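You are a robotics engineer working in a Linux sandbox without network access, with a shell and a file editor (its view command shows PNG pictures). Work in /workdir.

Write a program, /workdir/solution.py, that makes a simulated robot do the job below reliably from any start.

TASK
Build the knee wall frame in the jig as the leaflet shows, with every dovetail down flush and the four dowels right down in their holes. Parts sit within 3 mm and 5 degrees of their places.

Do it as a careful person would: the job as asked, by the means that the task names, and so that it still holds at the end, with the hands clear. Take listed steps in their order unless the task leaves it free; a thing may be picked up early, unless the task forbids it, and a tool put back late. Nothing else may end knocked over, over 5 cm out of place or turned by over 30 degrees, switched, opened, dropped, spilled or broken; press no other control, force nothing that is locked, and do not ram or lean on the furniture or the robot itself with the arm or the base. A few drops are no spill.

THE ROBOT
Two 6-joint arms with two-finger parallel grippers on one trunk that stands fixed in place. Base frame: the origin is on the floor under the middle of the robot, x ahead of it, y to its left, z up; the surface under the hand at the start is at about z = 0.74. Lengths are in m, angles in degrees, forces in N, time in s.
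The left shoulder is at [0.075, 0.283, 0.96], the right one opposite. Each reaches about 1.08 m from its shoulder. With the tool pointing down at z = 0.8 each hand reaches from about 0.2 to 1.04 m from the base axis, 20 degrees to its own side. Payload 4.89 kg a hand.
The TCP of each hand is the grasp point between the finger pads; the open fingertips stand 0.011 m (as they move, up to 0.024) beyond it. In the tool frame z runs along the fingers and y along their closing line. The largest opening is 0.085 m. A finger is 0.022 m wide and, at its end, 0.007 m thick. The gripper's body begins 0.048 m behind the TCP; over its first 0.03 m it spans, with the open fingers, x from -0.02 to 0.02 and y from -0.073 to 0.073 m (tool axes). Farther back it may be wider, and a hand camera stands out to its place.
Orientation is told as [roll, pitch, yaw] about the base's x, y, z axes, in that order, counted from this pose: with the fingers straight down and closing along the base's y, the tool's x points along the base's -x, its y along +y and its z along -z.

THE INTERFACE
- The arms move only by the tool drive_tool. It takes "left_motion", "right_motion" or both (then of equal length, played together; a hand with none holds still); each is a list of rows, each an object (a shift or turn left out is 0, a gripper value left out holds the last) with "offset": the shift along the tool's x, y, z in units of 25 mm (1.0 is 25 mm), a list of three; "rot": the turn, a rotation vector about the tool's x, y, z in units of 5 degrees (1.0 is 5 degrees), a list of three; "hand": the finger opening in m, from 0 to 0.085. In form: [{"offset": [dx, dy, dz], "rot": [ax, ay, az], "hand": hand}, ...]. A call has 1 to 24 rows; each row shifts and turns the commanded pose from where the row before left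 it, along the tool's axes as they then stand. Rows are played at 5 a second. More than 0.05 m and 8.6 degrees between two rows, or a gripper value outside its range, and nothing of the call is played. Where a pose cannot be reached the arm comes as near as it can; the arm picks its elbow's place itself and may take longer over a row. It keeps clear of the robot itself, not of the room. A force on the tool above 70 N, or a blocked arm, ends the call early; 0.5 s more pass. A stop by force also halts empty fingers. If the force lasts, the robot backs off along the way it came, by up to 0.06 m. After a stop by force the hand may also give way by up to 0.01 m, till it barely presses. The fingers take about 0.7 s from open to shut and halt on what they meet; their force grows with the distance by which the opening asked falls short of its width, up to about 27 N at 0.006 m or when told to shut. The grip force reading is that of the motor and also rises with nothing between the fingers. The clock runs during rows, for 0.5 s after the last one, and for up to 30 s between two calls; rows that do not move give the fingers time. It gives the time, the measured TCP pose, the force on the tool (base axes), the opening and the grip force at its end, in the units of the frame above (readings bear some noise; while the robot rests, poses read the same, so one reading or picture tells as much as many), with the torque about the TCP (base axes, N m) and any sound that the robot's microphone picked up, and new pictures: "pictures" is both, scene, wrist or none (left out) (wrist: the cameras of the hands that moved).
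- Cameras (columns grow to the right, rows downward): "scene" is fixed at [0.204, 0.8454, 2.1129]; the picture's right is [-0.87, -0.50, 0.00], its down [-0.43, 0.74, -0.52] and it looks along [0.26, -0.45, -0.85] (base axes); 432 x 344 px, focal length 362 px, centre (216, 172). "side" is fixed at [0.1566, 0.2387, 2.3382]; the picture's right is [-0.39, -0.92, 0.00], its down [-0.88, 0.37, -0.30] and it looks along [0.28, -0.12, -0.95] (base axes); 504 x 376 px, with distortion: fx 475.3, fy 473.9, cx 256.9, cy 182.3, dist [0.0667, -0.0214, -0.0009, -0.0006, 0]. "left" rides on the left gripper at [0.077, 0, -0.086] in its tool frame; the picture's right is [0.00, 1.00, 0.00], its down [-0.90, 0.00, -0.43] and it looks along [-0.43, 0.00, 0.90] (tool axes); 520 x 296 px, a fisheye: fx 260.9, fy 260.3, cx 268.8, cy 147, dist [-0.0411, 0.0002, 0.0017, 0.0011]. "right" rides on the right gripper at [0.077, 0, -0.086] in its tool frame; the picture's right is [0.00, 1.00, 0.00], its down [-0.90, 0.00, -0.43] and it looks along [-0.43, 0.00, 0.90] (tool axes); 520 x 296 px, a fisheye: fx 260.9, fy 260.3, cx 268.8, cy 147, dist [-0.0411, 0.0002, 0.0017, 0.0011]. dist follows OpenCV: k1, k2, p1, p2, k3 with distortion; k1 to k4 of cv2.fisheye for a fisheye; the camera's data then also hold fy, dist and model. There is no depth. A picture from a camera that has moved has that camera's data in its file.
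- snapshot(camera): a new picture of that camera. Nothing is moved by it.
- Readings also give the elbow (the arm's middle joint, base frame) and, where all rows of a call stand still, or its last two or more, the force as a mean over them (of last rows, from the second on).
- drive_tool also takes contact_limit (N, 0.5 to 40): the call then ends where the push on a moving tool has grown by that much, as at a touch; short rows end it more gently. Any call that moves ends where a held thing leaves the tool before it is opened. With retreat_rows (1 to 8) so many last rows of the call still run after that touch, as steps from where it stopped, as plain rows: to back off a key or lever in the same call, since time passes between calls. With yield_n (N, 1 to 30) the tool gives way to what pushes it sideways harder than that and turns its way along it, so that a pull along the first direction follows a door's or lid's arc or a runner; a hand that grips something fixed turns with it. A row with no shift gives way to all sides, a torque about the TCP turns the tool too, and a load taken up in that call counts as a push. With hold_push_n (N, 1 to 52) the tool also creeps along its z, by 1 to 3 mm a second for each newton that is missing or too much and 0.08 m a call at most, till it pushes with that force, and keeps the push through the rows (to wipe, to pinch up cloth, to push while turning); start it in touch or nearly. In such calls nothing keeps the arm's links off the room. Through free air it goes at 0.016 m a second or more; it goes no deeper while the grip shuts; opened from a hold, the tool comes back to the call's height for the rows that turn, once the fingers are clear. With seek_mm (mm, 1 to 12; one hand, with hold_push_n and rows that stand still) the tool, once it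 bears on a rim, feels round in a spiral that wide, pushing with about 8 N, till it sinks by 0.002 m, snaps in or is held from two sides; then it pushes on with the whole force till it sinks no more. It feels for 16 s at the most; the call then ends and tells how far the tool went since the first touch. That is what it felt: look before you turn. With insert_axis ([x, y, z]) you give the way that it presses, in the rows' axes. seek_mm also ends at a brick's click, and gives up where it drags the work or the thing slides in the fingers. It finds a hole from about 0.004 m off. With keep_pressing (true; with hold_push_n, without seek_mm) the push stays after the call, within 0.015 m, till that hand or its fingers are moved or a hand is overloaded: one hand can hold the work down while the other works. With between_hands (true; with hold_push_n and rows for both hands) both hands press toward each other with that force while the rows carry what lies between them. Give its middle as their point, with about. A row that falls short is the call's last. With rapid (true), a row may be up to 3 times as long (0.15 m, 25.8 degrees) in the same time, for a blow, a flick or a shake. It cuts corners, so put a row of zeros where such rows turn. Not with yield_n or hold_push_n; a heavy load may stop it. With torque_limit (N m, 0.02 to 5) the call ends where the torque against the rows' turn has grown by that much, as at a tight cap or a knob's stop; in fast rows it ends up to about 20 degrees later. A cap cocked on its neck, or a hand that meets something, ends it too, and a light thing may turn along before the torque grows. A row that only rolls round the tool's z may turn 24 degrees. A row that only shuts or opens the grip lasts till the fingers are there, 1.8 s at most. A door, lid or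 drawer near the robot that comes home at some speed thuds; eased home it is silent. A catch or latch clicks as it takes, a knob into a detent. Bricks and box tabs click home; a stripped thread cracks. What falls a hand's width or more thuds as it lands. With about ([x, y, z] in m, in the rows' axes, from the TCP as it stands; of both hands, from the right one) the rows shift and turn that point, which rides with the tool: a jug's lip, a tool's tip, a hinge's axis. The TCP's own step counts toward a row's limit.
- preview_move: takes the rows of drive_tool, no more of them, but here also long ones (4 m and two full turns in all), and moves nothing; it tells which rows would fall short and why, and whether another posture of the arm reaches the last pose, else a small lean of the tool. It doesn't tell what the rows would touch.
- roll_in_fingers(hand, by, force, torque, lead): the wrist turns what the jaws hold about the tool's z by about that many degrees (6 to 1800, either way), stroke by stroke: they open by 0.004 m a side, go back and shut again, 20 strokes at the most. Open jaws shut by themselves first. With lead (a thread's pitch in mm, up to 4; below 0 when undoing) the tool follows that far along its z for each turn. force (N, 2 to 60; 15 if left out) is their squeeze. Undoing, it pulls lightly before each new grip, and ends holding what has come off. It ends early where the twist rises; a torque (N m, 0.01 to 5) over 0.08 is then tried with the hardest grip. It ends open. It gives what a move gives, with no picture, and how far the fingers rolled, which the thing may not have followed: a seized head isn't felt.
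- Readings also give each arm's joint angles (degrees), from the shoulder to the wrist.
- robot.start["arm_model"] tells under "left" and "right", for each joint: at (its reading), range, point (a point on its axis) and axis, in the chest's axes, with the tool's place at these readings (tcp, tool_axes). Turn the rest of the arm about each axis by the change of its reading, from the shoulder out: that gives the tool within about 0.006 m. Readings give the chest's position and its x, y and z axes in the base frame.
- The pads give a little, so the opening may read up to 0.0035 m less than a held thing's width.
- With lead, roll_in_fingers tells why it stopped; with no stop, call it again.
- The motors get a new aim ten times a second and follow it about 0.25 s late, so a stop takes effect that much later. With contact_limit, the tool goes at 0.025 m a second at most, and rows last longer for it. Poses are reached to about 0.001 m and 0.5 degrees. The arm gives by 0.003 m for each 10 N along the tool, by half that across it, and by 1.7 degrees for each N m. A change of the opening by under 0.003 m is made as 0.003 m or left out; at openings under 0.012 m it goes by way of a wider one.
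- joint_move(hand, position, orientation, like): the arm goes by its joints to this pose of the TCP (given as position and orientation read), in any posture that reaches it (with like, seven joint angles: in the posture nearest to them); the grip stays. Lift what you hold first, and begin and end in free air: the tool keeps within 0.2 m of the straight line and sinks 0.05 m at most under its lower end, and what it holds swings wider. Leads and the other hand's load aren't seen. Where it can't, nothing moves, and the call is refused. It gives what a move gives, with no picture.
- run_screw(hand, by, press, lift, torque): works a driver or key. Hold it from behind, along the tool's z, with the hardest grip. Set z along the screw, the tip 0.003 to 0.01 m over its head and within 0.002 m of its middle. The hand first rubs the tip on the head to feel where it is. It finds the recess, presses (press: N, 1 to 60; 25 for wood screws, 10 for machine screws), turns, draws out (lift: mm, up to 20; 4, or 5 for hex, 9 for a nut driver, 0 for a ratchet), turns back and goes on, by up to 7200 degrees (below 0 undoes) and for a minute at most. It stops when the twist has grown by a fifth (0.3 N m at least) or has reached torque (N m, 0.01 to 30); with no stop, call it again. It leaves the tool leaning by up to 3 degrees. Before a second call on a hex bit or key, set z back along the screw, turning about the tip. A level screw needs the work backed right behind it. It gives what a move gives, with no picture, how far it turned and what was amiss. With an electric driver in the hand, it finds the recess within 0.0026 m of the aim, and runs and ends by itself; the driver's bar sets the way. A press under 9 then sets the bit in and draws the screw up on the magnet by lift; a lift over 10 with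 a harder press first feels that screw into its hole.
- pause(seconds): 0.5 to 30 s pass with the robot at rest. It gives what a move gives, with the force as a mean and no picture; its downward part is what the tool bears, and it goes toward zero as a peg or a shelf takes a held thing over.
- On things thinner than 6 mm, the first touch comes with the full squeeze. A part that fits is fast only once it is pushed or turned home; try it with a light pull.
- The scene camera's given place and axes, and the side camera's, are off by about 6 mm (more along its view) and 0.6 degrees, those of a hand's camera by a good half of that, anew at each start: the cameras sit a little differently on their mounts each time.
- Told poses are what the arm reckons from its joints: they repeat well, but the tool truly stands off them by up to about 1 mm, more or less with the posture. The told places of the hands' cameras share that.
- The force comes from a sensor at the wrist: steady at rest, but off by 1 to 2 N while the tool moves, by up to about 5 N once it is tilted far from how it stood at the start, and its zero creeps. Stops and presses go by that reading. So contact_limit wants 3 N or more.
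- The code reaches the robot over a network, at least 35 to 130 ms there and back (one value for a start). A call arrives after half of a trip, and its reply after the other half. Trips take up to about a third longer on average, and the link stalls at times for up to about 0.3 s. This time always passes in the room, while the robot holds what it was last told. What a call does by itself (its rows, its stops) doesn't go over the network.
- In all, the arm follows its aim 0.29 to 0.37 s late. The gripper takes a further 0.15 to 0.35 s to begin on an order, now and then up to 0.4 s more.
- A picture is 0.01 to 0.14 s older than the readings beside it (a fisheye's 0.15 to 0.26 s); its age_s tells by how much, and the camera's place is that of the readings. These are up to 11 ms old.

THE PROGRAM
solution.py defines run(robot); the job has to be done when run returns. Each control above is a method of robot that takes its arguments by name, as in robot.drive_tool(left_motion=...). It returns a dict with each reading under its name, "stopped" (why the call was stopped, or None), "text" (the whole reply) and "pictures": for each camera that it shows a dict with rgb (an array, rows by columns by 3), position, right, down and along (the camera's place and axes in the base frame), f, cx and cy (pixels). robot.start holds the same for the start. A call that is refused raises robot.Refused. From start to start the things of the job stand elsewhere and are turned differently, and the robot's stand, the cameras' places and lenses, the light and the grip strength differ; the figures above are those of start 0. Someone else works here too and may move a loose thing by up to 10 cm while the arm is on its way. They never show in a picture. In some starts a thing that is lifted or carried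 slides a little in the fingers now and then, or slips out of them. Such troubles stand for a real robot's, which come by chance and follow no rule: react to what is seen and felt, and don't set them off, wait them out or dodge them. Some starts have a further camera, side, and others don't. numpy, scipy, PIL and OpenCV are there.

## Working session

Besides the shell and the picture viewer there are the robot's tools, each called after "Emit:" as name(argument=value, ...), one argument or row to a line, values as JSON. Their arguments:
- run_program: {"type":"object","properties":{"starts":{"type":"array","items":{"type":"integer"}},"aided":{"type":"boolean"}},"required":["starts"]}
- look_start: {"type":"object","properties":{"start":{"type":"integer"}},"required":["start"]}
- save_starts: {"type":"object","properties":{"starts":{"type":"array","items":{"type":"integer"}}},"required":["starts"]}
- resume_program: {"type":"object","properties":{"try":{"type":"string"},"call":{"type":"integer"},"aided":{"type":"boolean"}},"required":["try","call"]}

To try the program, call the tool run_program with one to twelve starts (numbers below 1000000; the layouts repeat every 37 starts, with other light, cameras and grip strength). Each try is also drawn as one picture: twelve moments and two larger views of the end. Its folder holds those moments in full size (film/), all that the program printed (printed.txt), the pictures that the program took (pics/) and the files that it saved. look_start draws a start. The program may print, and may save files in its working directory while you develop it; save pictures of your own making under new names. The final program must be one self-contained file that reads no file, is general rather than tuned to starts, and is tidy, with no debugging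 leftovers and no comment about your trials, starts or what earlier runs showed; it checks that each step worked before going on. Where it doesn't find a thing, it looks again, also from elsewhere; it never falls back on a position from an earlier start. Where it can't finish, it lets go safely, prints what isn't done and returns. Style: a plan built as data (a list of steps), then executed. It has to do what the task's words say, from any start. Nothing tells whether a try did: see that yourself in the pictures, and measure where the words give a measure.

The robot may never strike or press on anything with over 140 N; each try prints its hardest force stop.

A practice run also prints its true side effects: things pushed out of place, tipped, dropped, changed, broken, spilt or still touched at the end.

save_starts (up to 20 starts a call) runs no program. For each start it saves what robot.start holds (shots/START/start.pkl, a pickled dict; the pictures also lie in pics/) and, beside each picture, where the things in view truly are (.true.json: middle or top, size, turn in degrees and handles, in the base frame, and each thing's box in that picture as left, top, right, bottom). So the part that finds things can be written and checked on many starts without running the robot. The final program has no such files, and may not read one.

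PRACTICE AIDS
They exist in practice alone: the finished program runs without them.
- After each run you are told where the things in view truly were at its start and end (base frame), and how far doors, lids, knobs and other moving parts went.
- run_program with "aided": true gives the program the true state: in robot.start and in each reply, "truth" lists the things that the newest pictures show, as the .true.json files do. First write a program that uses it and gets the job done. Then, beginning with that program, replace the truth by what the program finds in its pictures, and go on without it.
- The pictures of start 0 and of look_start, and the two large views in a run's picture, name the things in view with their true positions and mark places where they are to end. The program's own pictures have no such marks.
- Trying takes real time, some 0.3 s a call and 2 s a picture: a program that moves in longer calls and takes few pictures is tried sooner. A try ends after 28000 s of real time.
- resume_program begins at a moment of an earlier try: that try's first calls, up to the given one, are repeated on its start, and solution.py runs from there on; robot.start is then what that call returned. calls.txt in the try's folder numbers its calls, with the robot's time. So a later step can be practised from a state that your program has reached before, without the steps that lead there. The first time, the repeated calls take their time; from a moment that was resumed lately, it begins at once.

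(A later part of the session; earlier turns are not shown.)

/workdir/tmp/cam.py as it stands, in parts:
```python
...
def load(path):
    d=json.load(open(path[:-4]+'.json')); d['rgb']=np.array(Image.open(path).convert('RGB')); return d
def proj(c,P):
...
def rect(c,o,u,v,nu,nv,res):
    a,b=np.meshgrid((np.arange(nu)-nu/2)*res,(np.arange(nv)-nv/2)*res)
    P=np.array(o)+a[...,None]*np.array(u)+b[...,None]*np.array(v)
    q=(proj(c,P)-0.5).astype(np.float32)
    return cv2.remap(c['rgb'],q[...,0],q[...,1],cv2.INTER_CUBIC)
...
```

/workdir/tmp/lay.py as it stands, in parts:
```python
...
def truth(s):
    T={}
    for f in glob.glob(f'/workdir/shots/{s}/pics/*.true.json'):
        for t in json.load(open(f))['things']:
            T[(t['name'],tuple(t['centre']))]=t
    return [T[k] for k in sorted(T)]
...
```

```bash
cd /workdir && cat tmp/reach.py tmp/base.py tmp/lay.py tmp/mont.py solution.py
```

```text
import sys,pickle; sys.path.insert(0,'/workdir/tmp')
import numpy as np, cv2
from lay import truth
from base import ori
from scipy.spatial.transform import Rotation as Rot
def rod(v): return cv2.Rodrigues(np.asarray(v,float))[0]
class K:
    def __init__(s,m,o):
        k=[i for i,a in enumerate(m['axis']) if np.any(a)]
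        s.a=np.array(m['axis'])[k]; s.a/=np.linalg.norm(s.a,axis=1)[:,None]; s.p=np.array(m['point'])[k]+o; s.at=np.radians(m['at'])[k]; s.rg=np.radians(m['range'])[k]; s.R=np.array(m['tool_axes']).T; s.t=np.array(m['tcp'])+o
    def fk(s,q):
        R=np.eye(3);t=np.zeros(3);A=[];P=[]
        for a,p,d in zip(s.a,s.p,q-s.at):
            A.append(R@a);P.append(R@p+t); r=rod(a*d); t=t+R@(p-r@p); R=R@r
        e=R@s.t+t; A=np.array(A)
        return R@s.R,e,np.vstack([np.cross(A,e-np.array(P)).T,A.T*0.3])
    def ik(s,R,p):
        q=s.at.copy()
        for i in range(40):
            Rq,e,J=s.fk(q); r=np.r_[p-e,0.3*Rot.from_matrix(R@Rq.T).as_rotvec()]
            if np.abs(r).max()<1e-4: q[5]=(q[5]+np.pi)%(2*np.pi)-np.pi; return np.degrees(q)
            d=np.linalg.solve(J.T@J+1e-4*np.eye(6),J.T@r); q=q+d*min(1,0.5/np.abs(d).max()); q[2]=max(q[2],0.05)
if __name__=='__main__':
  for s in range(37):
    st=pickle.load(open(f'/workdir/shots/{s}/start.pkl','rb')); A={h:K(st['arm_model'][h],st['chest position']) for h in('left','right')}
    T=truth(s); out=[]
    if s==0: print(A['right'].ik(ori(0,0,90),np.array([0.756,0.05,0.882])))
    for t in T:
        c=np.array(t['centre']); best=None
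        if np.hypot(c[0]-.06,abs(c[1])-.42)>0.8:
          for tilt in (0,10,20,30,40,50):
            for h in A:
                for y in ([t['yaw'],t['yaw']+180] if 'dowel' not in t['name'] else [20 if h=='right' else -20]):
                    for sg in(1,-1):
                        R=Rot.from_euler('z',y,degrees=True).as_matrix()@ori(0,sg*tilt,0)
                        q=A[h].ik(R,np.r_[c[:2],0.85])
                        if q is not None and q[2]>15 and best is None: best=(h,tilt)
            if best: break
          if best is None or best[1]>0: out.append((t['name'][:5],c[:2].tolist(),best))
        if 'dowel' in t['name']: continue
        a=np.radians(t['yaw']);u=np.array([np.cos(a),np.sin(a)]);v=np.array([-u[1],u[0]])
        g=np.array([[c[:2]+u*i+sg*v*(0.019+d) for i in(-.013,0,.013) for sg in(1,-1)] for d in np.arange(0,0.03,0.001)])
        m=30
        for o in T:
            if o is t: continue
            b=np.radians(o['yaw']); L=(g-o['centre'][:2])@np.array([[np.cos(b),-np.sin(b)],[np.sin(b),np.cos(b)]])
            ins=((abs(L[...,0])<o['size'][0]/2)&(abs(L[...,1])<o['size'][1]/2)).any(1)
            if ins.any(): m=min(m,ins.argmax())
        if m<22: out.append((t['name'][:5],'gap',int(m)))
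    print(s,out)
import numpy as np, pickle, time
from scipy.spatial.transform import Rotation as Rot
R0=np.diag([-1.,1,-1])
def ori(r,p,y): return Rot.from_euler('xyz',[r,p,y],degrees=True).as_matrix()@R0
class B:
    def __init__(s,robot):
        s.r=robot; s.last=robot.start; s.log=[]
    def pose(s,h): return np.array(s.last[h+'_position']),ori(*s.last[h+'_orientation'])
    def rows(s,p0,Ra,p1,Rb,step=0.04,astep=8,hand=None,n=None):
        rv=Rot.from_matrix(Ra.T@Rb).as_rotvec()
        if n is None: n=max(1,int(np.ceil(max(np.linalg.norm(p1-p0)/step,np.degrees(np.linalg.norm(rv))/astep))))
        out=[];R=Ra
        for i in range(n):
            row={'offset':(R.T@(p1-p0)/n/0.025).tolist(),'rot':(np.degrees(rv)/n/5).tolist()}
            if hand is not None: row['hand']=hand
            out.append(row); R=R@Rot.from_rotvec(rv/n).as_matrix()
        return out
    def go(s,h,p,o,pics=None,hand=None,step=0.04,still=1,**kw):
        p0,Ra=s.pose(h); Rb=o if isinstance(o,np.ndarray) else ori(*o)
        rows=s.rows(p0,Ra,np.array(p,float),Rb,hand=hand,step=step)+[{}]*still
        while rows:
            a=dict(kw); a[h+'_motion']=rows[:24]; rows=rows[24:]
            if pics and not rows: a['pictures']=pics
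            s.last=s.r.drive_tool(**a)
            if s.last['stopped']: break
        L=s.last
        print(h,'go',np.round(p,4),'->',L[h+'_position'],L[h+'_orientation'],'F',L[h+'_contact_force'],'T',L[h+'_wrist_torque'],'gap',L[h+'_finger_gap'],L[h+'_grasp_force'],'t',L['t'],L['stopped'])
        return L
    def aim(s,h,target,dist,o,pics='wrist',up=0.0):
        R=ori(*o); d=np.array([-0.43,0,0.903]); dn=np.array([-0.903,0,-0.43]); d=d*np.cos(up)-dn*np.sin(up)
        c=np.array(target)-R@d*dist
        return s.go(h,c-R@np.array([0.077,0,-0.086]),o,pics=pics,still=2)
import json,glob,numpy as np
def truth(s):
    T={}
    for f in glob.glob(f'/workdir/shots/{s}/pics/*.true.json'):
        for t in json.load(open(f))['things']:
            T[(t['name'],tuple(t['centre']))]=t
    return [T[k] for k in sorted(T)]
if __name__=='__main__':
    import cv2
    W=np.full((6*300,7*360//1,3),255,np.uint8)
    for s in range(37):
        T=truth(s)
        d=[t['centre'] for t in T if 'dowel' in t['name']]
        print(s,len(T),'dowel0',d[0], set(tuple(t['size']) for t in T).__len__(), set(t['tilt'] for t in T), ' '.join(f"{t['name'][:5]}({t['centre'][0]:.2f},{t['centre'][1]:.2f},{t['yaw']:.0f})" for t in T if 'dowel' not in t['name']))
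        ox,oy=(s%7)*360+180,(s//7)*300+290
        for t in T:
            c=np.array(t['centre'][:2]);a=np.radians(t['yaw']);u=np.array([np.cos(a),np.sin(a)]);v=np.array([-u[1],u[0]])
            P=np.array([c+i*u*t['size'][0]/2+j*v*t['size'][1]/2 for i,j in[(1,1),(1,-1),(-1,-1),(-1,1)]])
            Q=np.c_[ox-P[:,1]*215,oy-P[:,0]*215]
            col={'wall':(0,0,0),'end ':(255,0,0),'jamb':(0,150,0),'hatc':(0,0,255),'dove':(255,0,255),'jack':(0,150,150),'loca':(0,100,255)}[t['name'][:4]]
            cv2.polylines(W,[np.int32(Q*16)],True,col,1,cv2.LINE_AA,4)
            q=c+v*0.012; cv2.circle(W,(int(ox-q[1]*215),int(oy-q[0]*215)),2,col,-1)
        cv2.putText(W,str(s),(ox,oy-20),0,0.7,(0,0,0))
    cv2.imwrite('/workdir/tmp/lay.png',W)
import sys
from PIL import Image, ImageDraw
def mont(files,out,cols=2,sc=2,rot=False):
    ims=[Image.open(f).convert('RGB') for f in files]
    w=max(i.width for i in ims);h=max(i.height for i in ims); w=int(w*sc);h=int(h*sc)
    W=Image.new('RGB',(cols*w,((len(ims)+cols-1)//cols)*h))
    for k,(f,im) in enumerate(zip(files,ims)):
        im=im.resize((int(im.width*sc),int(im.height*sc)),Image.LANCZOS)
        if rot: im=im.rotate(180)
        ImageDraw.Draw(im).text((3,3),f.split('/')[-1],fill='red'); W.paste(im,(k%cols*w,k//cols*h))
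    W.save(out)
if __name__=='__main__':
    mont(sys.argv[5:],sys.argv[1],int(sys.argv[2]),float(sys.argv[3]),int(sys.argv[4]))
import numpy as np, pickle, time
from scipy.spatial.transform import Rotation as Rot
R0=np.diag([-1.,1,-1])
def ori(r,p,y): return Rot.from_euler('xyz',[r,p,y],degrees=True).as_matrix()@R0
class B:
    def __init__(s,robot):
        s.r=robot; s.last=robot.start; s.log=[]
    def pose(s,h): return np.array(s.last[h+'_position']),ori(*s.last[h+'_orientation'])
    def rows(s,p0,Ra,p1,Rb,step=0.04,astep=8,hand=None,n=None):
        rv=Rot.from_matrix(Ra.T@Rb).as_rotvec()
        if n is None: n=max(1,int(np.ceil(max(np.linalg.norm(p1-p0)/step,np.degrees(np.linalg.norm(rv))/astep))))
        out=[];R=Ra
        for i in range(n):
            row={'offset':(R.T@(p1-p0)/n/0.025).tolist(),'rot':(np.degrees(rv)/n/5).tolist()}
            if hand is not None: row['hand']=hand
            out.append(row); R=R@Rot.from_rotvec(rv/n).as_matrix()
        return out
    def go(s,h,p,o,pics=None,hand=None,step=0.04,still=1,**kw):
        p0,Ra=s.pose(h); Rb=o if isinstance(o,np.ndarray) else ori(*o)
        rows=s.rows(p0,Ra,np.array(p,float),Rb,hand=hand,step=step)+[{}]*still
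        while rows:
            a=dict(kw); a[h+'_motion']=rows[:24]; rows=rows[24:]
            if pics and not rows: a['pictures']=pics
            s.last=s.r.drive_tool(**a)
            if s.last['stopped']: break
        L=s.last
        print(h,'go',np.round(p,4),'->',L[h+'_position'],L[h+'_orientation'],'F',L[h+'_contact_force'],'T',L[h+'_wrist_torque'],'gap',L[h+'_finger_gap'],L[h+'_grasp_force'],'t',L['t'],L['stopped'])
        return L
    def aim(s,h,target,dist,o,pics='wrist',up=0.0):
        R=ori(*o); d=np.array([-0.43,0,0.903]); dn=np.array([-0.903,0,-0.43]); d=d*np.cos(up)-dn*np.sin(up)
        c=np.array(target)-R@d*dist
        return s.go(h,c-R@np.array([0.077,0,-0.086]),o,pics=pics,still=2)
def run(robot):
    b=B(robot); out=[]
    def view(h,c,yaw,tilt):
        R=Rot.from_euler('z',yaw,degrees=True).as_matrix()@ori(0,tilt,0)
        L=b.go(h,np.array(c)-R@[0.077,0,-0.086],R,'wrist',still=3); out.append((h,L))
    b.go('left',[0.35,0.62,1.1],[0,0,0])
    for h,s,yc in(('right',-1,-0.4),('left',1,0.5)):
        view(h,(0.55,0.05+0.1*s,1.24),0,20)
        view(h,(0.72,yc-0.14*s,1.2),0,0)
        view(h,(0.72,yc+0.10*s,1.2),0,5)
        view(h,(0.45,yc+0.14*s,1.22),0,15)
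        view(h,(0.42,yc-0.10*s,1.22),0,20)
        view(h,(0.62,0.05+0.2*s,1.10),-90*s,15)
        view(h,(0.65,yc-0.05*s,1.15),0,20)
        view(h,(0.62,yc-0.05*s,1.15),90*s,15)
        b.go(h,[0.35,0.62*s,1.1],[0,0,0])
    pickle.dump((robot.start,out),open('survey.pkl','wb'))
```

```bash
cd /workdir && cat > tmp/sv.py <<'E'
import pickle,sys,numpy as np
from PIL import Image
s=sys.argv[1]
st,out=pickle.load(open(f'runs/006_start{s}/survey.pkl','rb'))
ims=[r['pictures'][h]['rgb'] for h,r in out]
W=np.vstack([np.hstack(ims[i:i+4]) for i in range(0,16,4)])
Image.fromarray(W).save('tmp/a.png')
print(out[0][1]['pictures']['right'].keys(), st['pictures'].keys())
E
python3 tmp/sv.py 6; python3 -c "
import sys;sys.path.insert(0,'tmp')
from lay import truth
for t in truth(6): print(t)"
```

```text
dict_keys(['position', 'right', 'down', 'along', 'f', 'cx', 'cy', 'fy', 'dist', 'model', 'age_s', 'rgb']) dict_keys(['scene', 'right', 'left', 'side'])
{'name': 'dovetailed nogging', 'centre': [0.76, 0.519, 0.771], 'size': [0.11, 0.038, 0.063], 'yaw': 27.0, 'tilt': 0, 'foot_top_z': [0.74, 0.803], 'box': [434, 149, 469, 209]}
{'name': 'dovetailed nogging', 'centre': [1.096, -0.267, 0.771], 'size': [0.11, 0.038, 0.063], 'yaw': 44.0, 'tilt': 0, 'foot_top_z': [0.74, 0.803], 'box': [119, 289, 129, 296]}
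{'name': 'end stud', 'centre': [0.598, -0.425, 0.772], 'size': [0.352, 0.038, 0.063], 'yaw': -3.0, 'tilt': 0, 'foot_top_z': [0.74, 0.803], 'box': [-13, 2, 53, 182]}
{'name': 'end stud', 'centre': [0.63, 0.42, 0.772], 'size': [0.352, 0.038, 0.063], 'yaw': 0.0, 'tilt': 0, 'foot_top_z': [0.74, 0.803], 'box': [377, -19, 475, 211]}
{'name': 'hatch rail', 'centre': [0.542, 0.483, 0.772], 'size': [0.192, 0.038, 0.063], 'yaw': -176.0, 'tilt': 0, 'foot_top_z': [0.74, 0.803], 'box': [427, -12, 502, 125]}
{'name': 'hatch rail', 'centre': [0.695, -0.627, 0.772], 'size': [0.192, 0.038, 0.063], 'yaw': 4.0, 'tilt': 0, 'foot_top_z': [0.74, 0.803], 'box': [-13, 119, 4, 183]}
{'name': 'jack stud', 'centre': [0.508, -0.594, 0.771], 'size': [0.083, 0.038, 0.063], 'yaw': 19.0, 'tilt': 0, 'foot_top_z': [0.74, 0.803]}
{'name': 'jack stud', 'centre': [0.893, 0.543, 0.771], 'size': [0.083, 0.038, 0.063], 'yaw': -79.0, 'tilt': 0, 'foot_top_z': [0.74, 0.803], 'box': [421, 206, 463, 246]}
{'name': 'jamb stud', 'centre': [0.631, -0.508, 0.772], 'size': [0.352, 0.038, 0.063], 'yaw': 2.0, 'tilt': 0, 'foot_top_z': [0.74, 0.803], 'box': [-12, 64, 30, 192]}
{'name': 'jamb stud', 'centre': [0.694, 0.34, 0.772], 'size': [0.352, 0.038, 0.063], 'yaw': -8.0, 'tilt': 0, 'foot_top_z': [0.74, 0.803], 'box': [337, 22, 430, 241]}
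{'name': 'locating dowel', 'centre': [0.945, -0.248, 0.777], 'size': [0.012, 0.012, 0.065], 'yaw': -90.0, 'tilt': 0, 'foot_top_z': [0.745, 0.81], 'box': [93, 234, 104, 248]}
{'name': 'locating dowel', 'centre': [0.945, -0.203, 0.777], 'size': [0.012, 0.012, 0.065], 'yaw': -90.0, 'tilt': 0, 'foot_top_z': [0.745, 0.81], 'box': [105, 237, 118, 250]}
{'name': 'locating dowel', 'centre': [0.945, -0.158, 0.777], 'size': [0.012, 0.012, 0.065], 'yaw': -90.0, 'tilt': 0, 'foot_top_z': [0.745, 0.81]}
{'name': 'locating dowel', 'centre': [0.945, -0.113, 0.777], 'size': [0.012, 0.012, 0.065], 'yaw': -90.0, 'tilt': 0, 'foot_top_z': [0.745, 0.81]}
{'name': 'wall plate', 'centre': [0.677, -0.352, 0.772], 'size': [0.48, 0.038, 0.063], 'yaw': 1.0, 'tilt': 0, 'foot_top_z': [0.74, 0.803], 'box': [-9, -14, 98, 237]}
{'name': 'wall plate', 'centre': [0.697, 0.254, 0.772], 'size': [0.48, 0.038, 0.063], 'yaw': -180.0, 'tilt': 0, 'foot_top_z': [0.74, 0.803], 'box': [300, -26, 369, 266]}
```

View /workdir/tmp/a.png

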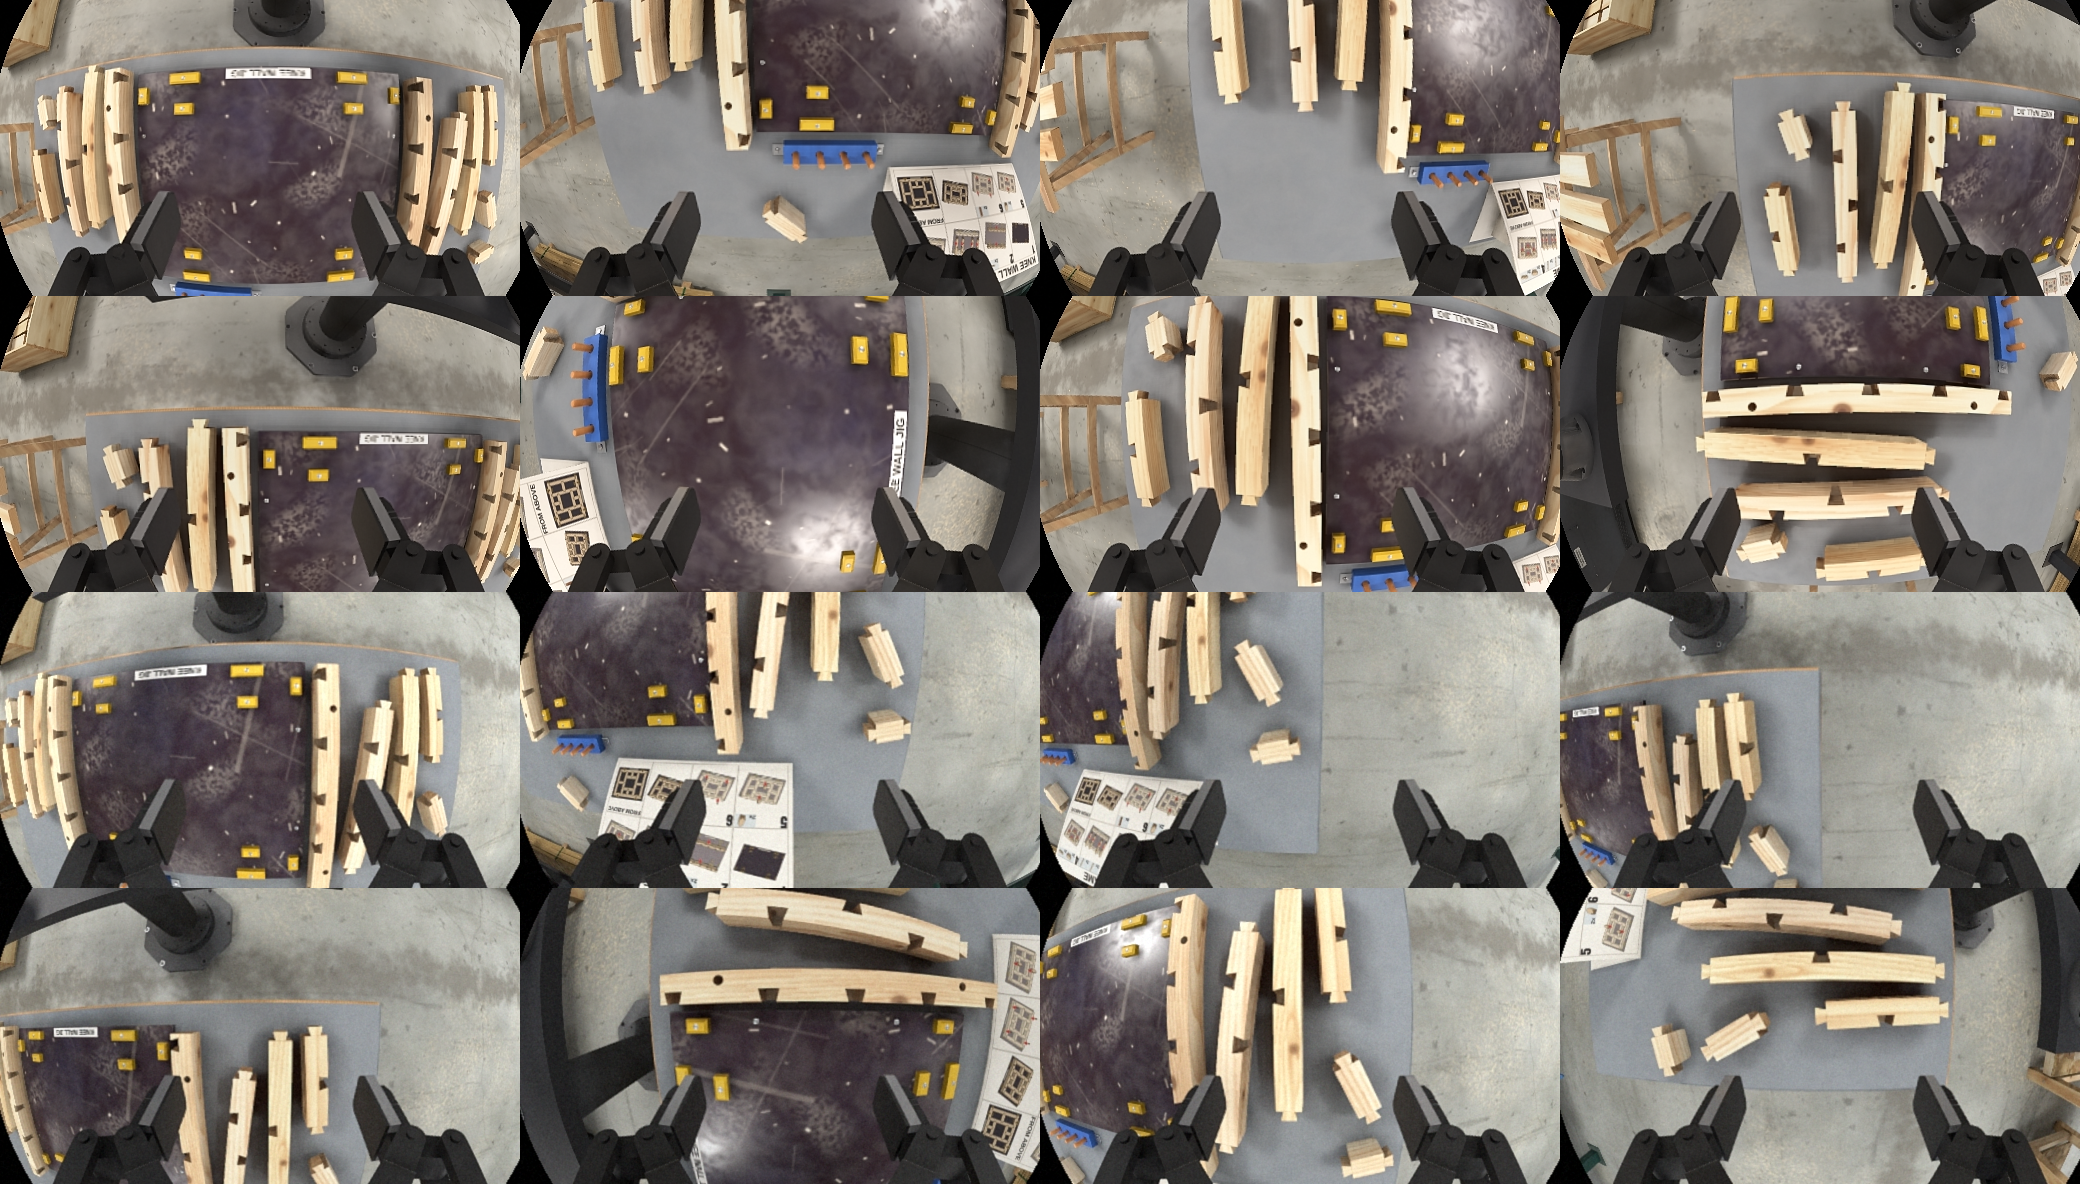

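```bash
cd /workdir && cat > tmp/sv2.py <<'E'
import pickle,sys,numpy as np
from PIL import Image
ims=[]
for s in (3,4,10,14,16,17,24,29,33,34,36):
    st,out=pickle.load(open(f'runs/006_start{s}/survey.pkl','rb'))
    ims+=[out[i][1]['pictures'][out[i][0]]['rgb'] for i in (6,14)]
ims+=ims[:2]
W=np.vstack([np.hstack(ims[i:i+4]) for i in range(0,24,4)])
Image.fromarray(W).save('tmp/a.png')
E
python3 tmp/sv2.py
```

```text
(no output)
```

View /workdir/tmp/a.png

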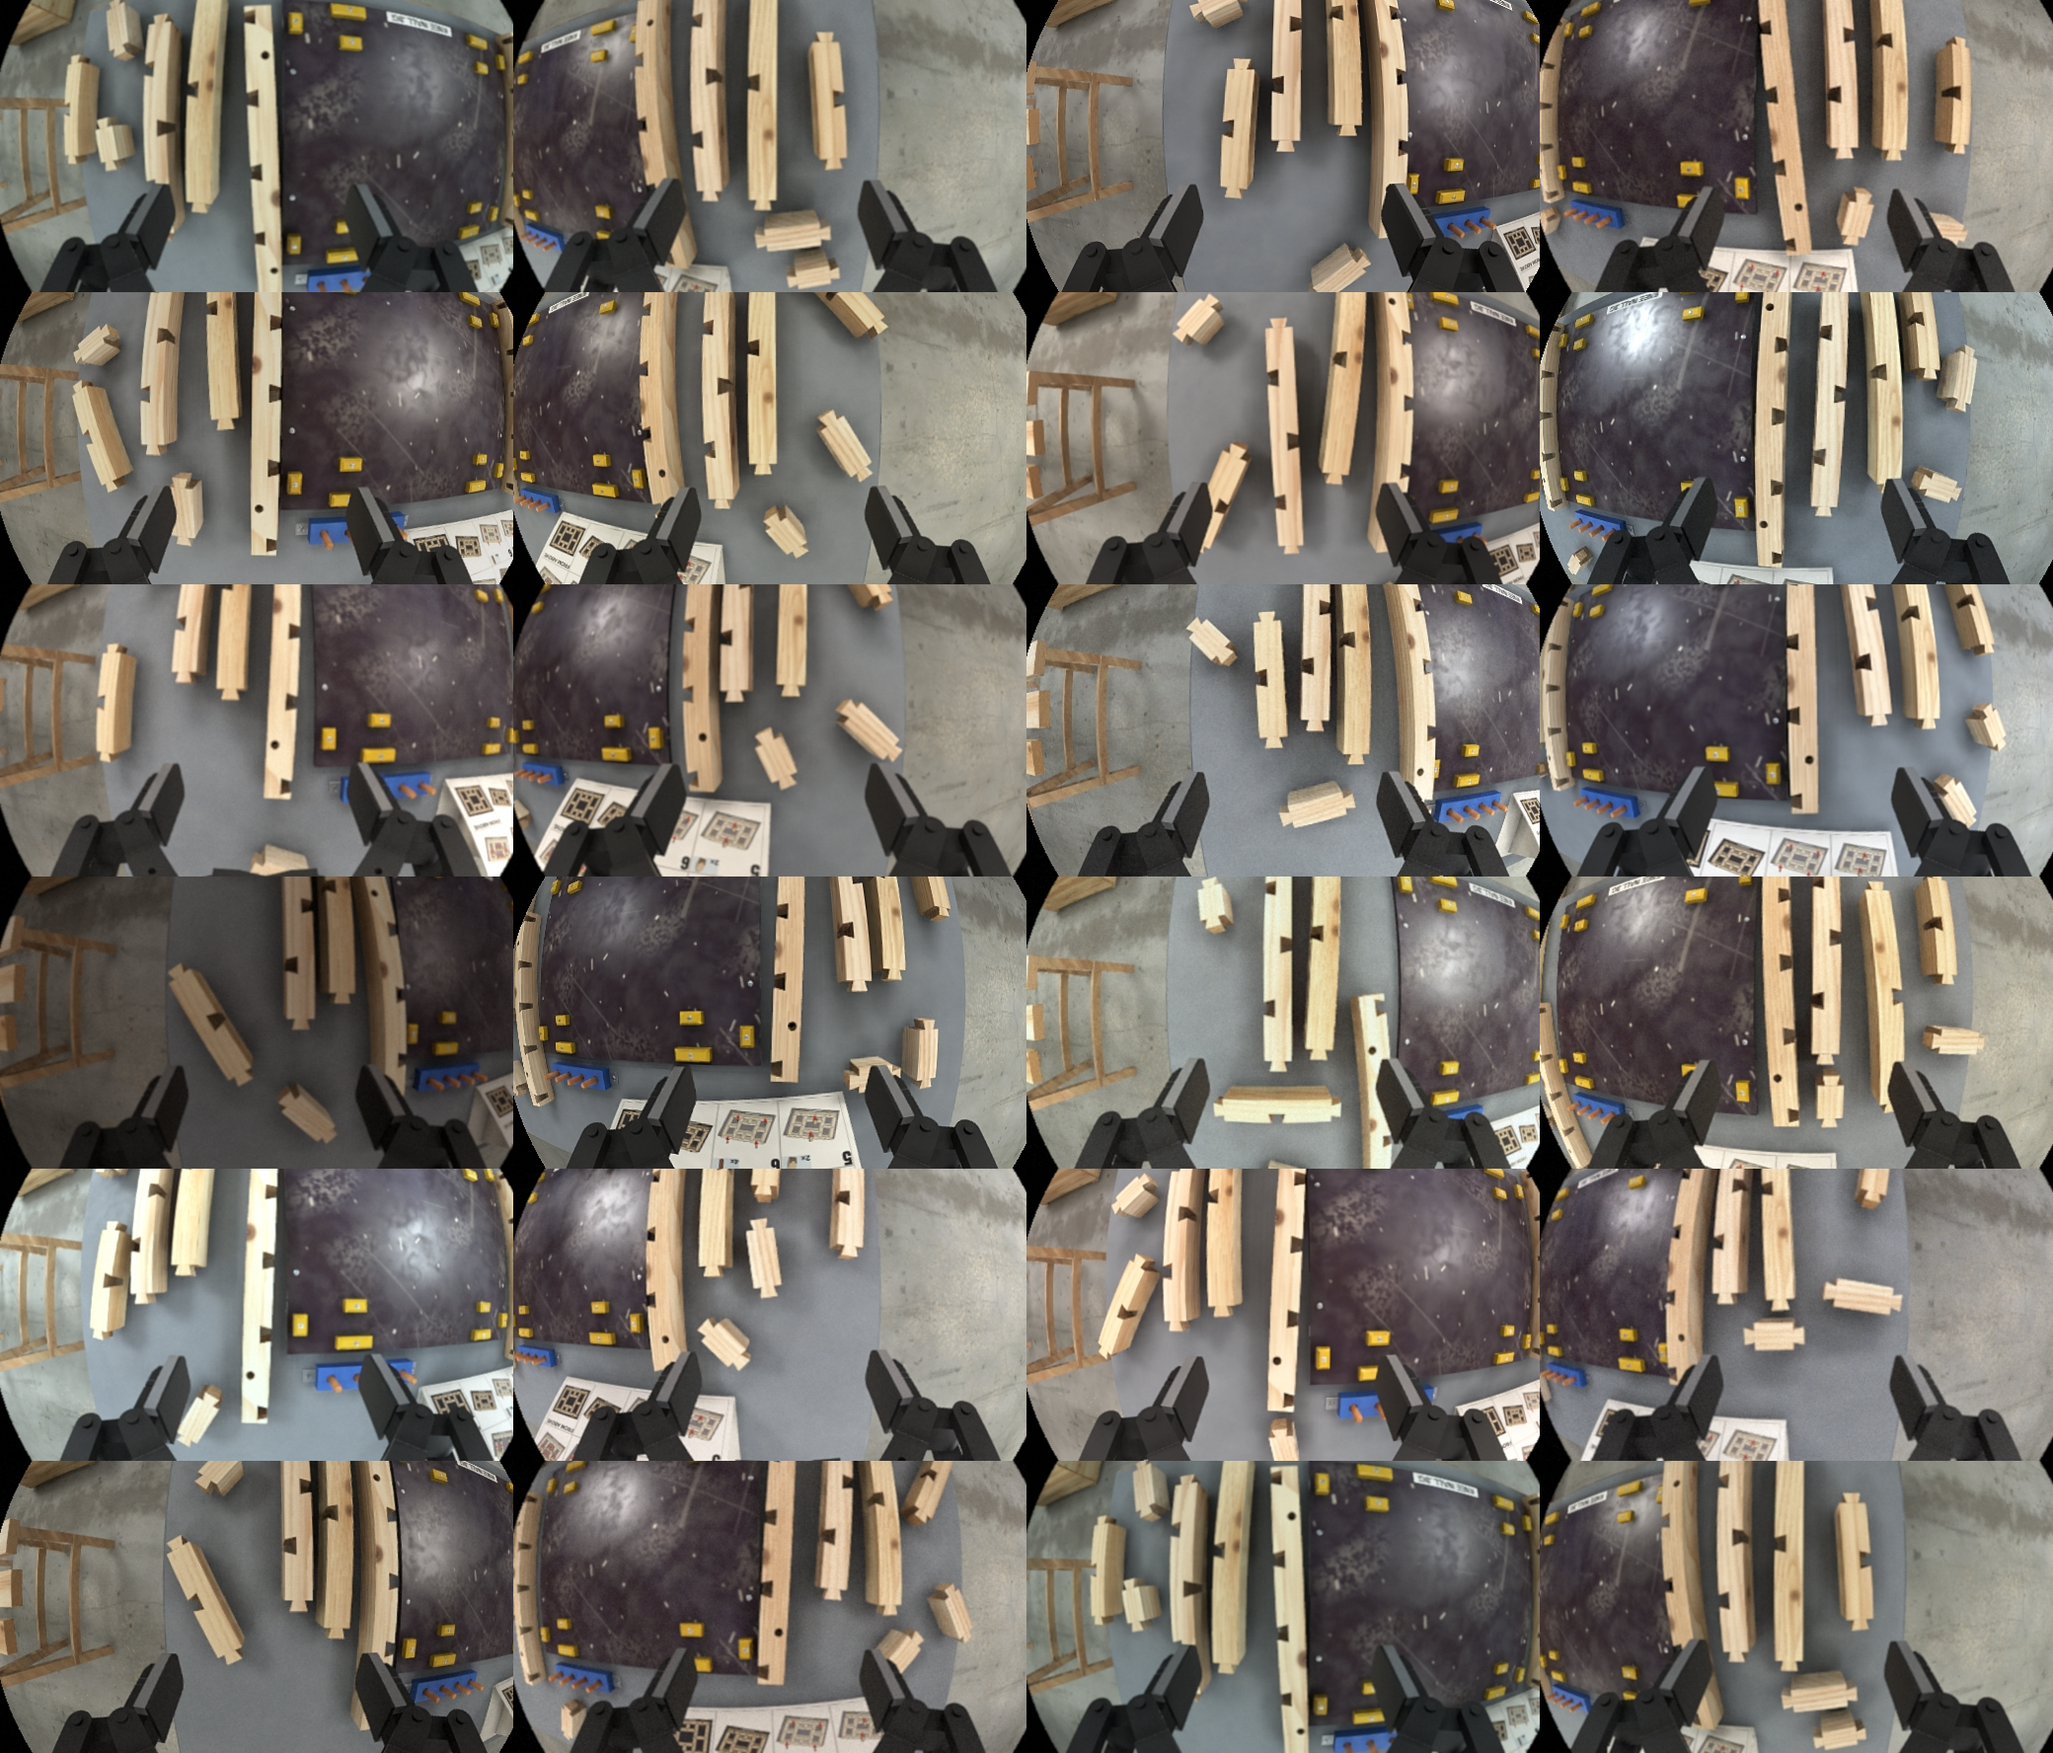

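```bash
cd /workdir && cat > tmp/sv3.py <<'E'
import pickle,sys,numpy as np
sys.path.insert(0,'tmp')
from cam import *
st,out=pickle.load(open(f'runs/006_start6/survey.pkl','rb'))
ims=[]
for i in range(8,16):
    h,r=out[i]; c=r['pictures'][h]
    ims.append(rect(c,(0.63,0.42,0.803),(1,0,0),(0,-1,0),800,300,0.0006))
W=np.vstack([np.hstack(ims[i:i+2]) for i in range(0,8,2)])
Image.fromarray(W).save('tmp/a.png')
E
python3 tmp/sv3.py
```

```text
(no output)
```

View /workdir/tmp/a.png

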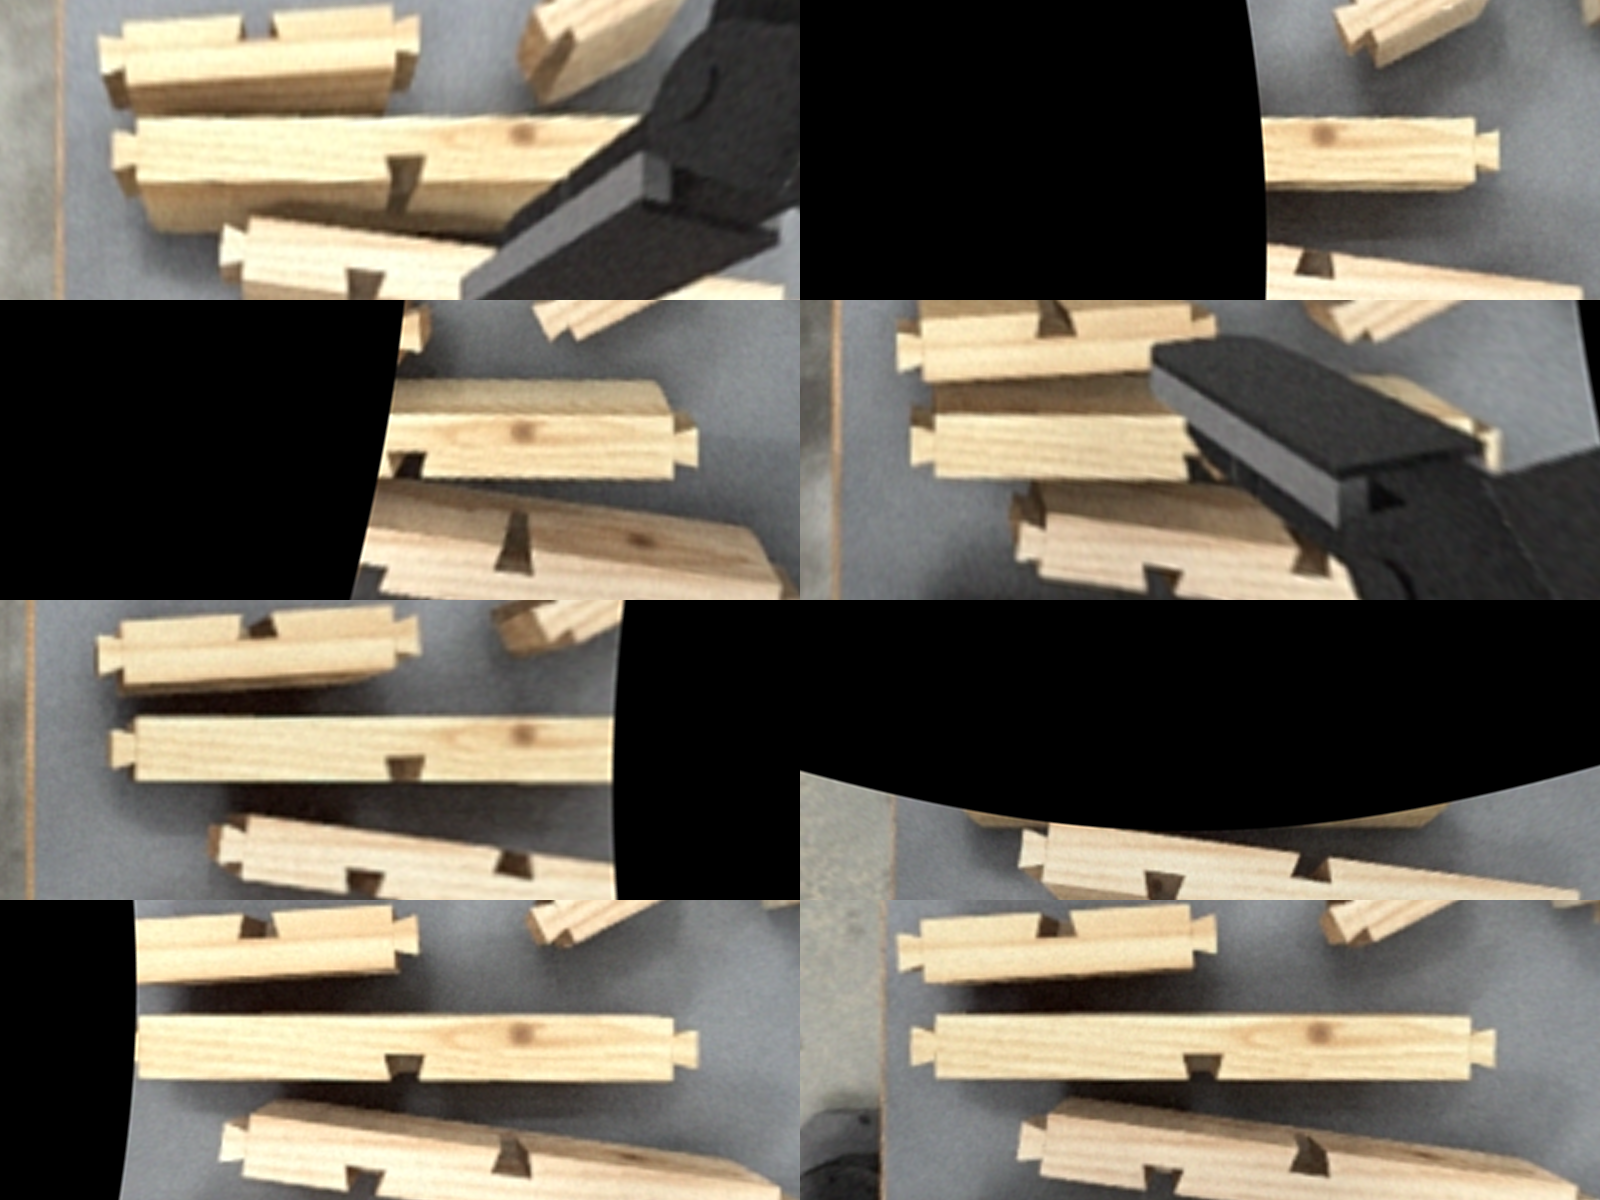

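```bash
cd /workdir && cat > tmp/col.py <<'E'
import pickle,sys,numpy as np
sys.path.insert(0,'tmp')
from cam import *
from lay import truth
np.set_printoptions(linewidth=200,suppress=True)
def px(c,P):
    q=proj(c,np.array(P)); ok=(q[:,0]>30)&(q[:,0]<490)&(q[:,1]>3)&(q[:,1]<293)&~((q[:,1]>180)&(abs(q[:,0]-269)>70))
    q=q[ok].astype(int); return c['rgb'][q[:,1],q[:,0]].astype(float)
for s in (3,4,6,10,14,16,17,24,29,33,34,36):
    st,out=pickle.load(open(f'runs/006_start{s}/survey.pkl','rb')); T=truth(s)
    d=np.array([t['centre'] for t in T if 'dowel' in t['name']]); jig=d[0,:2]-[0.27,-0.198]
    for H in('right','left'):
        V=[r['pictures'][h] for h,r in out if h==H]
        W=[np.array(t['centre'][:2])+k*t['size'][0]*np.array([np.cos(np.radians(t['yaw'])),np.sin(np.radians(t['yaw']))]) for t in T if 'dowel' not in t['name'] for k in np.linspace(-.3,.3,7)]
        W=np.c_[W,np.full(len(W),0.803)]
        tab=np.array([[x,y,0.74] for x in np.arange(0.85,1.1,0.02) for y in list(np.arange(-0.6,-0.35,0.02))+list(np.arange(0.65,0.75,0.02))])
        stops=np.array([[jig[0]+a*0.2106,jig[1]+b*(0.16+k),0.772] for a in(1,-1) for b in(1,-1) for k in(-.018,.018)])
        f=lambda P:np.median(np.vstack([px(c,P) for c in V]),0).astype(int)
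        lv=[int(np.median(px(c,W)[:,0])) if len(px(c,W)) else 0 for c in V]
        print(s,H[0],'wood',f(W),'tab',f(tab),'stop',f(stops),'dow',f(d+[0,0,0.025]),'rack',f((d[1:]+d[:-1])/2-[0,0,0.008]),lv)
E
python3 tmp/col.py; cd runs/005_start0/pics; ls | grep png | tr '\n' ' '; python3 ../../../tmp/mont.py /workdir/tmp/a.png 4 1 0 $(ls 0{17,18,19,49,64}_*.png 1{05,17,67,73,75,78,80,81,83,93}_*.png 2>/dev/null)
```

```text
3 r wood [217 203 167] tab [127 139 141] stop [194 169  62] dow [143 113  85] rack [ 74 109 178] [215, 229, 209, 220, 203, 0, 213, 221]
3 l wood [220 194 156] tab [162 161 151] stop [177 147  60] dow [138 137 135] rack [144 107  86] [218, 229, 218, 213, 220, 211, 217, 225]
4 r wood [217 190 155] tab [123 125 128] stop [188 152  50] dow [94 90 93] rack [ 84  92 100] [221, 229, 213, 234, 200, 204, 220, 223]
4 l wood [239 207 166] tab [136 137 139] stop [204 161  52] dow [174 118  80] rack [ 75 100 117] [240, 253, 235, 235, 250, 0, 235, 246]
6 r wood [245 225 187] tab [152 153 153] stop [237 197  73] dow [183 120  71] rack [ 83 116 183] [252, 242, 251, 234, 236, 0, 246, 251]
6 l wood [243 222 182] tab [168 169 161] stop [230 197  73] dow [166 120  99] rack [ 76 102 168] [255, 245, 243, 236, 238, 225, 251, 239]
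10 r wood [228 208 170] tab [143 146 146] stop [215 179  64] dow [163 118  77] rack [ 70 104 171] [222, 234, 237, 241, 227, 0, 209, 231]
10 l wood [237 212 167] tab [172 169 154] stop [213 174  62] dow [138  86  48] rack [ 70 102 164] [242, 232, 236, 241, 235, 231, 217, 255]
14 r wood [235 201 163] tab [132 132 132] stop [208 165  56] dow [159 106  74] rack [ 60  88 146] [230, 238, 235, 218, 220, 240, 240, 240]
14 l wood [229 216 183] tab [131 144 154] stop [200 174  66] dow [132  91  60] rack [ 73  99 157] [233, 231, 226, 225, 226, 0, 231, 235]
16 r wood [232 205 168] tab [129 130 130] stop [218 176  65] dow [186 127  96] rack [ 61  94 148] [232, 220, 249, 224, 248, 210, 245, 232]
16 l wood [219 187 149] tab [139 138 129] stop [186 146  48] dow [116  94 104] rack [142  96  71] [219, 240, 226, 215, 216, 204, 216, 215]
17 r wood [241 220 182] tab [149 154 157] stop [239 206  71] dow [179 123  79] rack [ 81 124 199] [234, 235, 245, 230, 248, 252, 235, 253]
17 l wood [225 207 176] tab [136 146 155] stop [196 163  56] dow [155 106  75] rack [106 103 123] [209, 252, 239, 221, 219, 0, 248, 232]
24 r wood [123 102  80] tab [73 71 69] stop [124  95  25] dow [83 50 32] rack [75 49 73] [127, 130, 138, 119, 117, 123, 129, 119]
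24 l wood [199 177 142] tab [117 122 124] stop [167 135  40] dow [113  86  75] rack [ 49  75 132] [182, 216, 202, 188, 198, 0, 226, 215]
29 r wood [241 236 202] tab [162 168 166] stop [235 216  96] dow [172 121  81] rack [ 89 130 204] [241, 252, 247, 241, 234, 228, 234, 242]
29 l wood [233 209 164] tab [143 146 144] stop [212 171  59] dow [151 120  90] rack [155 112  96] [232, 225, 234, 230, 225, 0, 240, 240]
33 r wood [254 254 227] tab [159 172 176] stop [251 224  82] dow [179 141 138] rack [ 86 129 198] [255, 246, 255, 251, 255, 0, 255, 244]
33 l wood [238 211 175] tab [155 154 146] stop [203 166  63] dow [162 112  79] rack [ 84  84 123] [250, 225, 234, 241, 239, 232, 242, 229]
34 r wood [241 215 180] tab [140 140 142] stop [234 192  71] dow [199 134  83] rack [ 82 105 173] [227, 240, 235, 237, 255, 0, 252, 254]
34 l wood [243 215 178] tab [172 169 163] stop [224 183  62] dow [193 135  98] rack [114  97 119] [239, 246, 245, 252, 243, 242, 236, 244]
36 r wood [203 181 145] tab [117 120 120] stop [189 155  53] dow [113  76  47] rack [ 56  74 112] [203, 185, 202, 221, 204, 205, 199, 200]
36 l wood [222 190 156] tab [130 131 133] stop [190 154  51] dow [179 124  88] rack [ 78  84 135] [216, 223, 231, 214, 230, 0, 215, 229]
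000_left.png 000_right.png 000_scene.png 000_side.png 014_right.png 019_right.png 022_right.png 026_right.png 029_left.png 034_left.png 037_left.png 041_left.png 044_right.png 049_right.png 052_right.png 056_right.png 057_right.png 064_right.png 067_right.png 071_right.png 075_left.png 080_left.png 083_left.png 087_left.png 088_left.png 093_left.png 095_left.png 099_left.png 100_left.png 105_left.png 108_left.png 111_left.png 113_left.png 117_left.png 120_left.png 123_left.png 126_right.png 131_right.png 133_right.png 137_right.png 138_right.png 143_right.png 145_right.png 149_right.png 150_right.png 154_right.png 157_right.png 160_right.png 162_left.png 167_left.png 169_left.png 173_left.png 175_right.png 178_right.png 180_right.png 181_right.png 183_right.png 185_right.png 187_right.png 188_right.png 192_right.png 193_right.png 194_right.png 196_right.png 198_right.png 201_right.png 202_right.png 202_scene.png 
```

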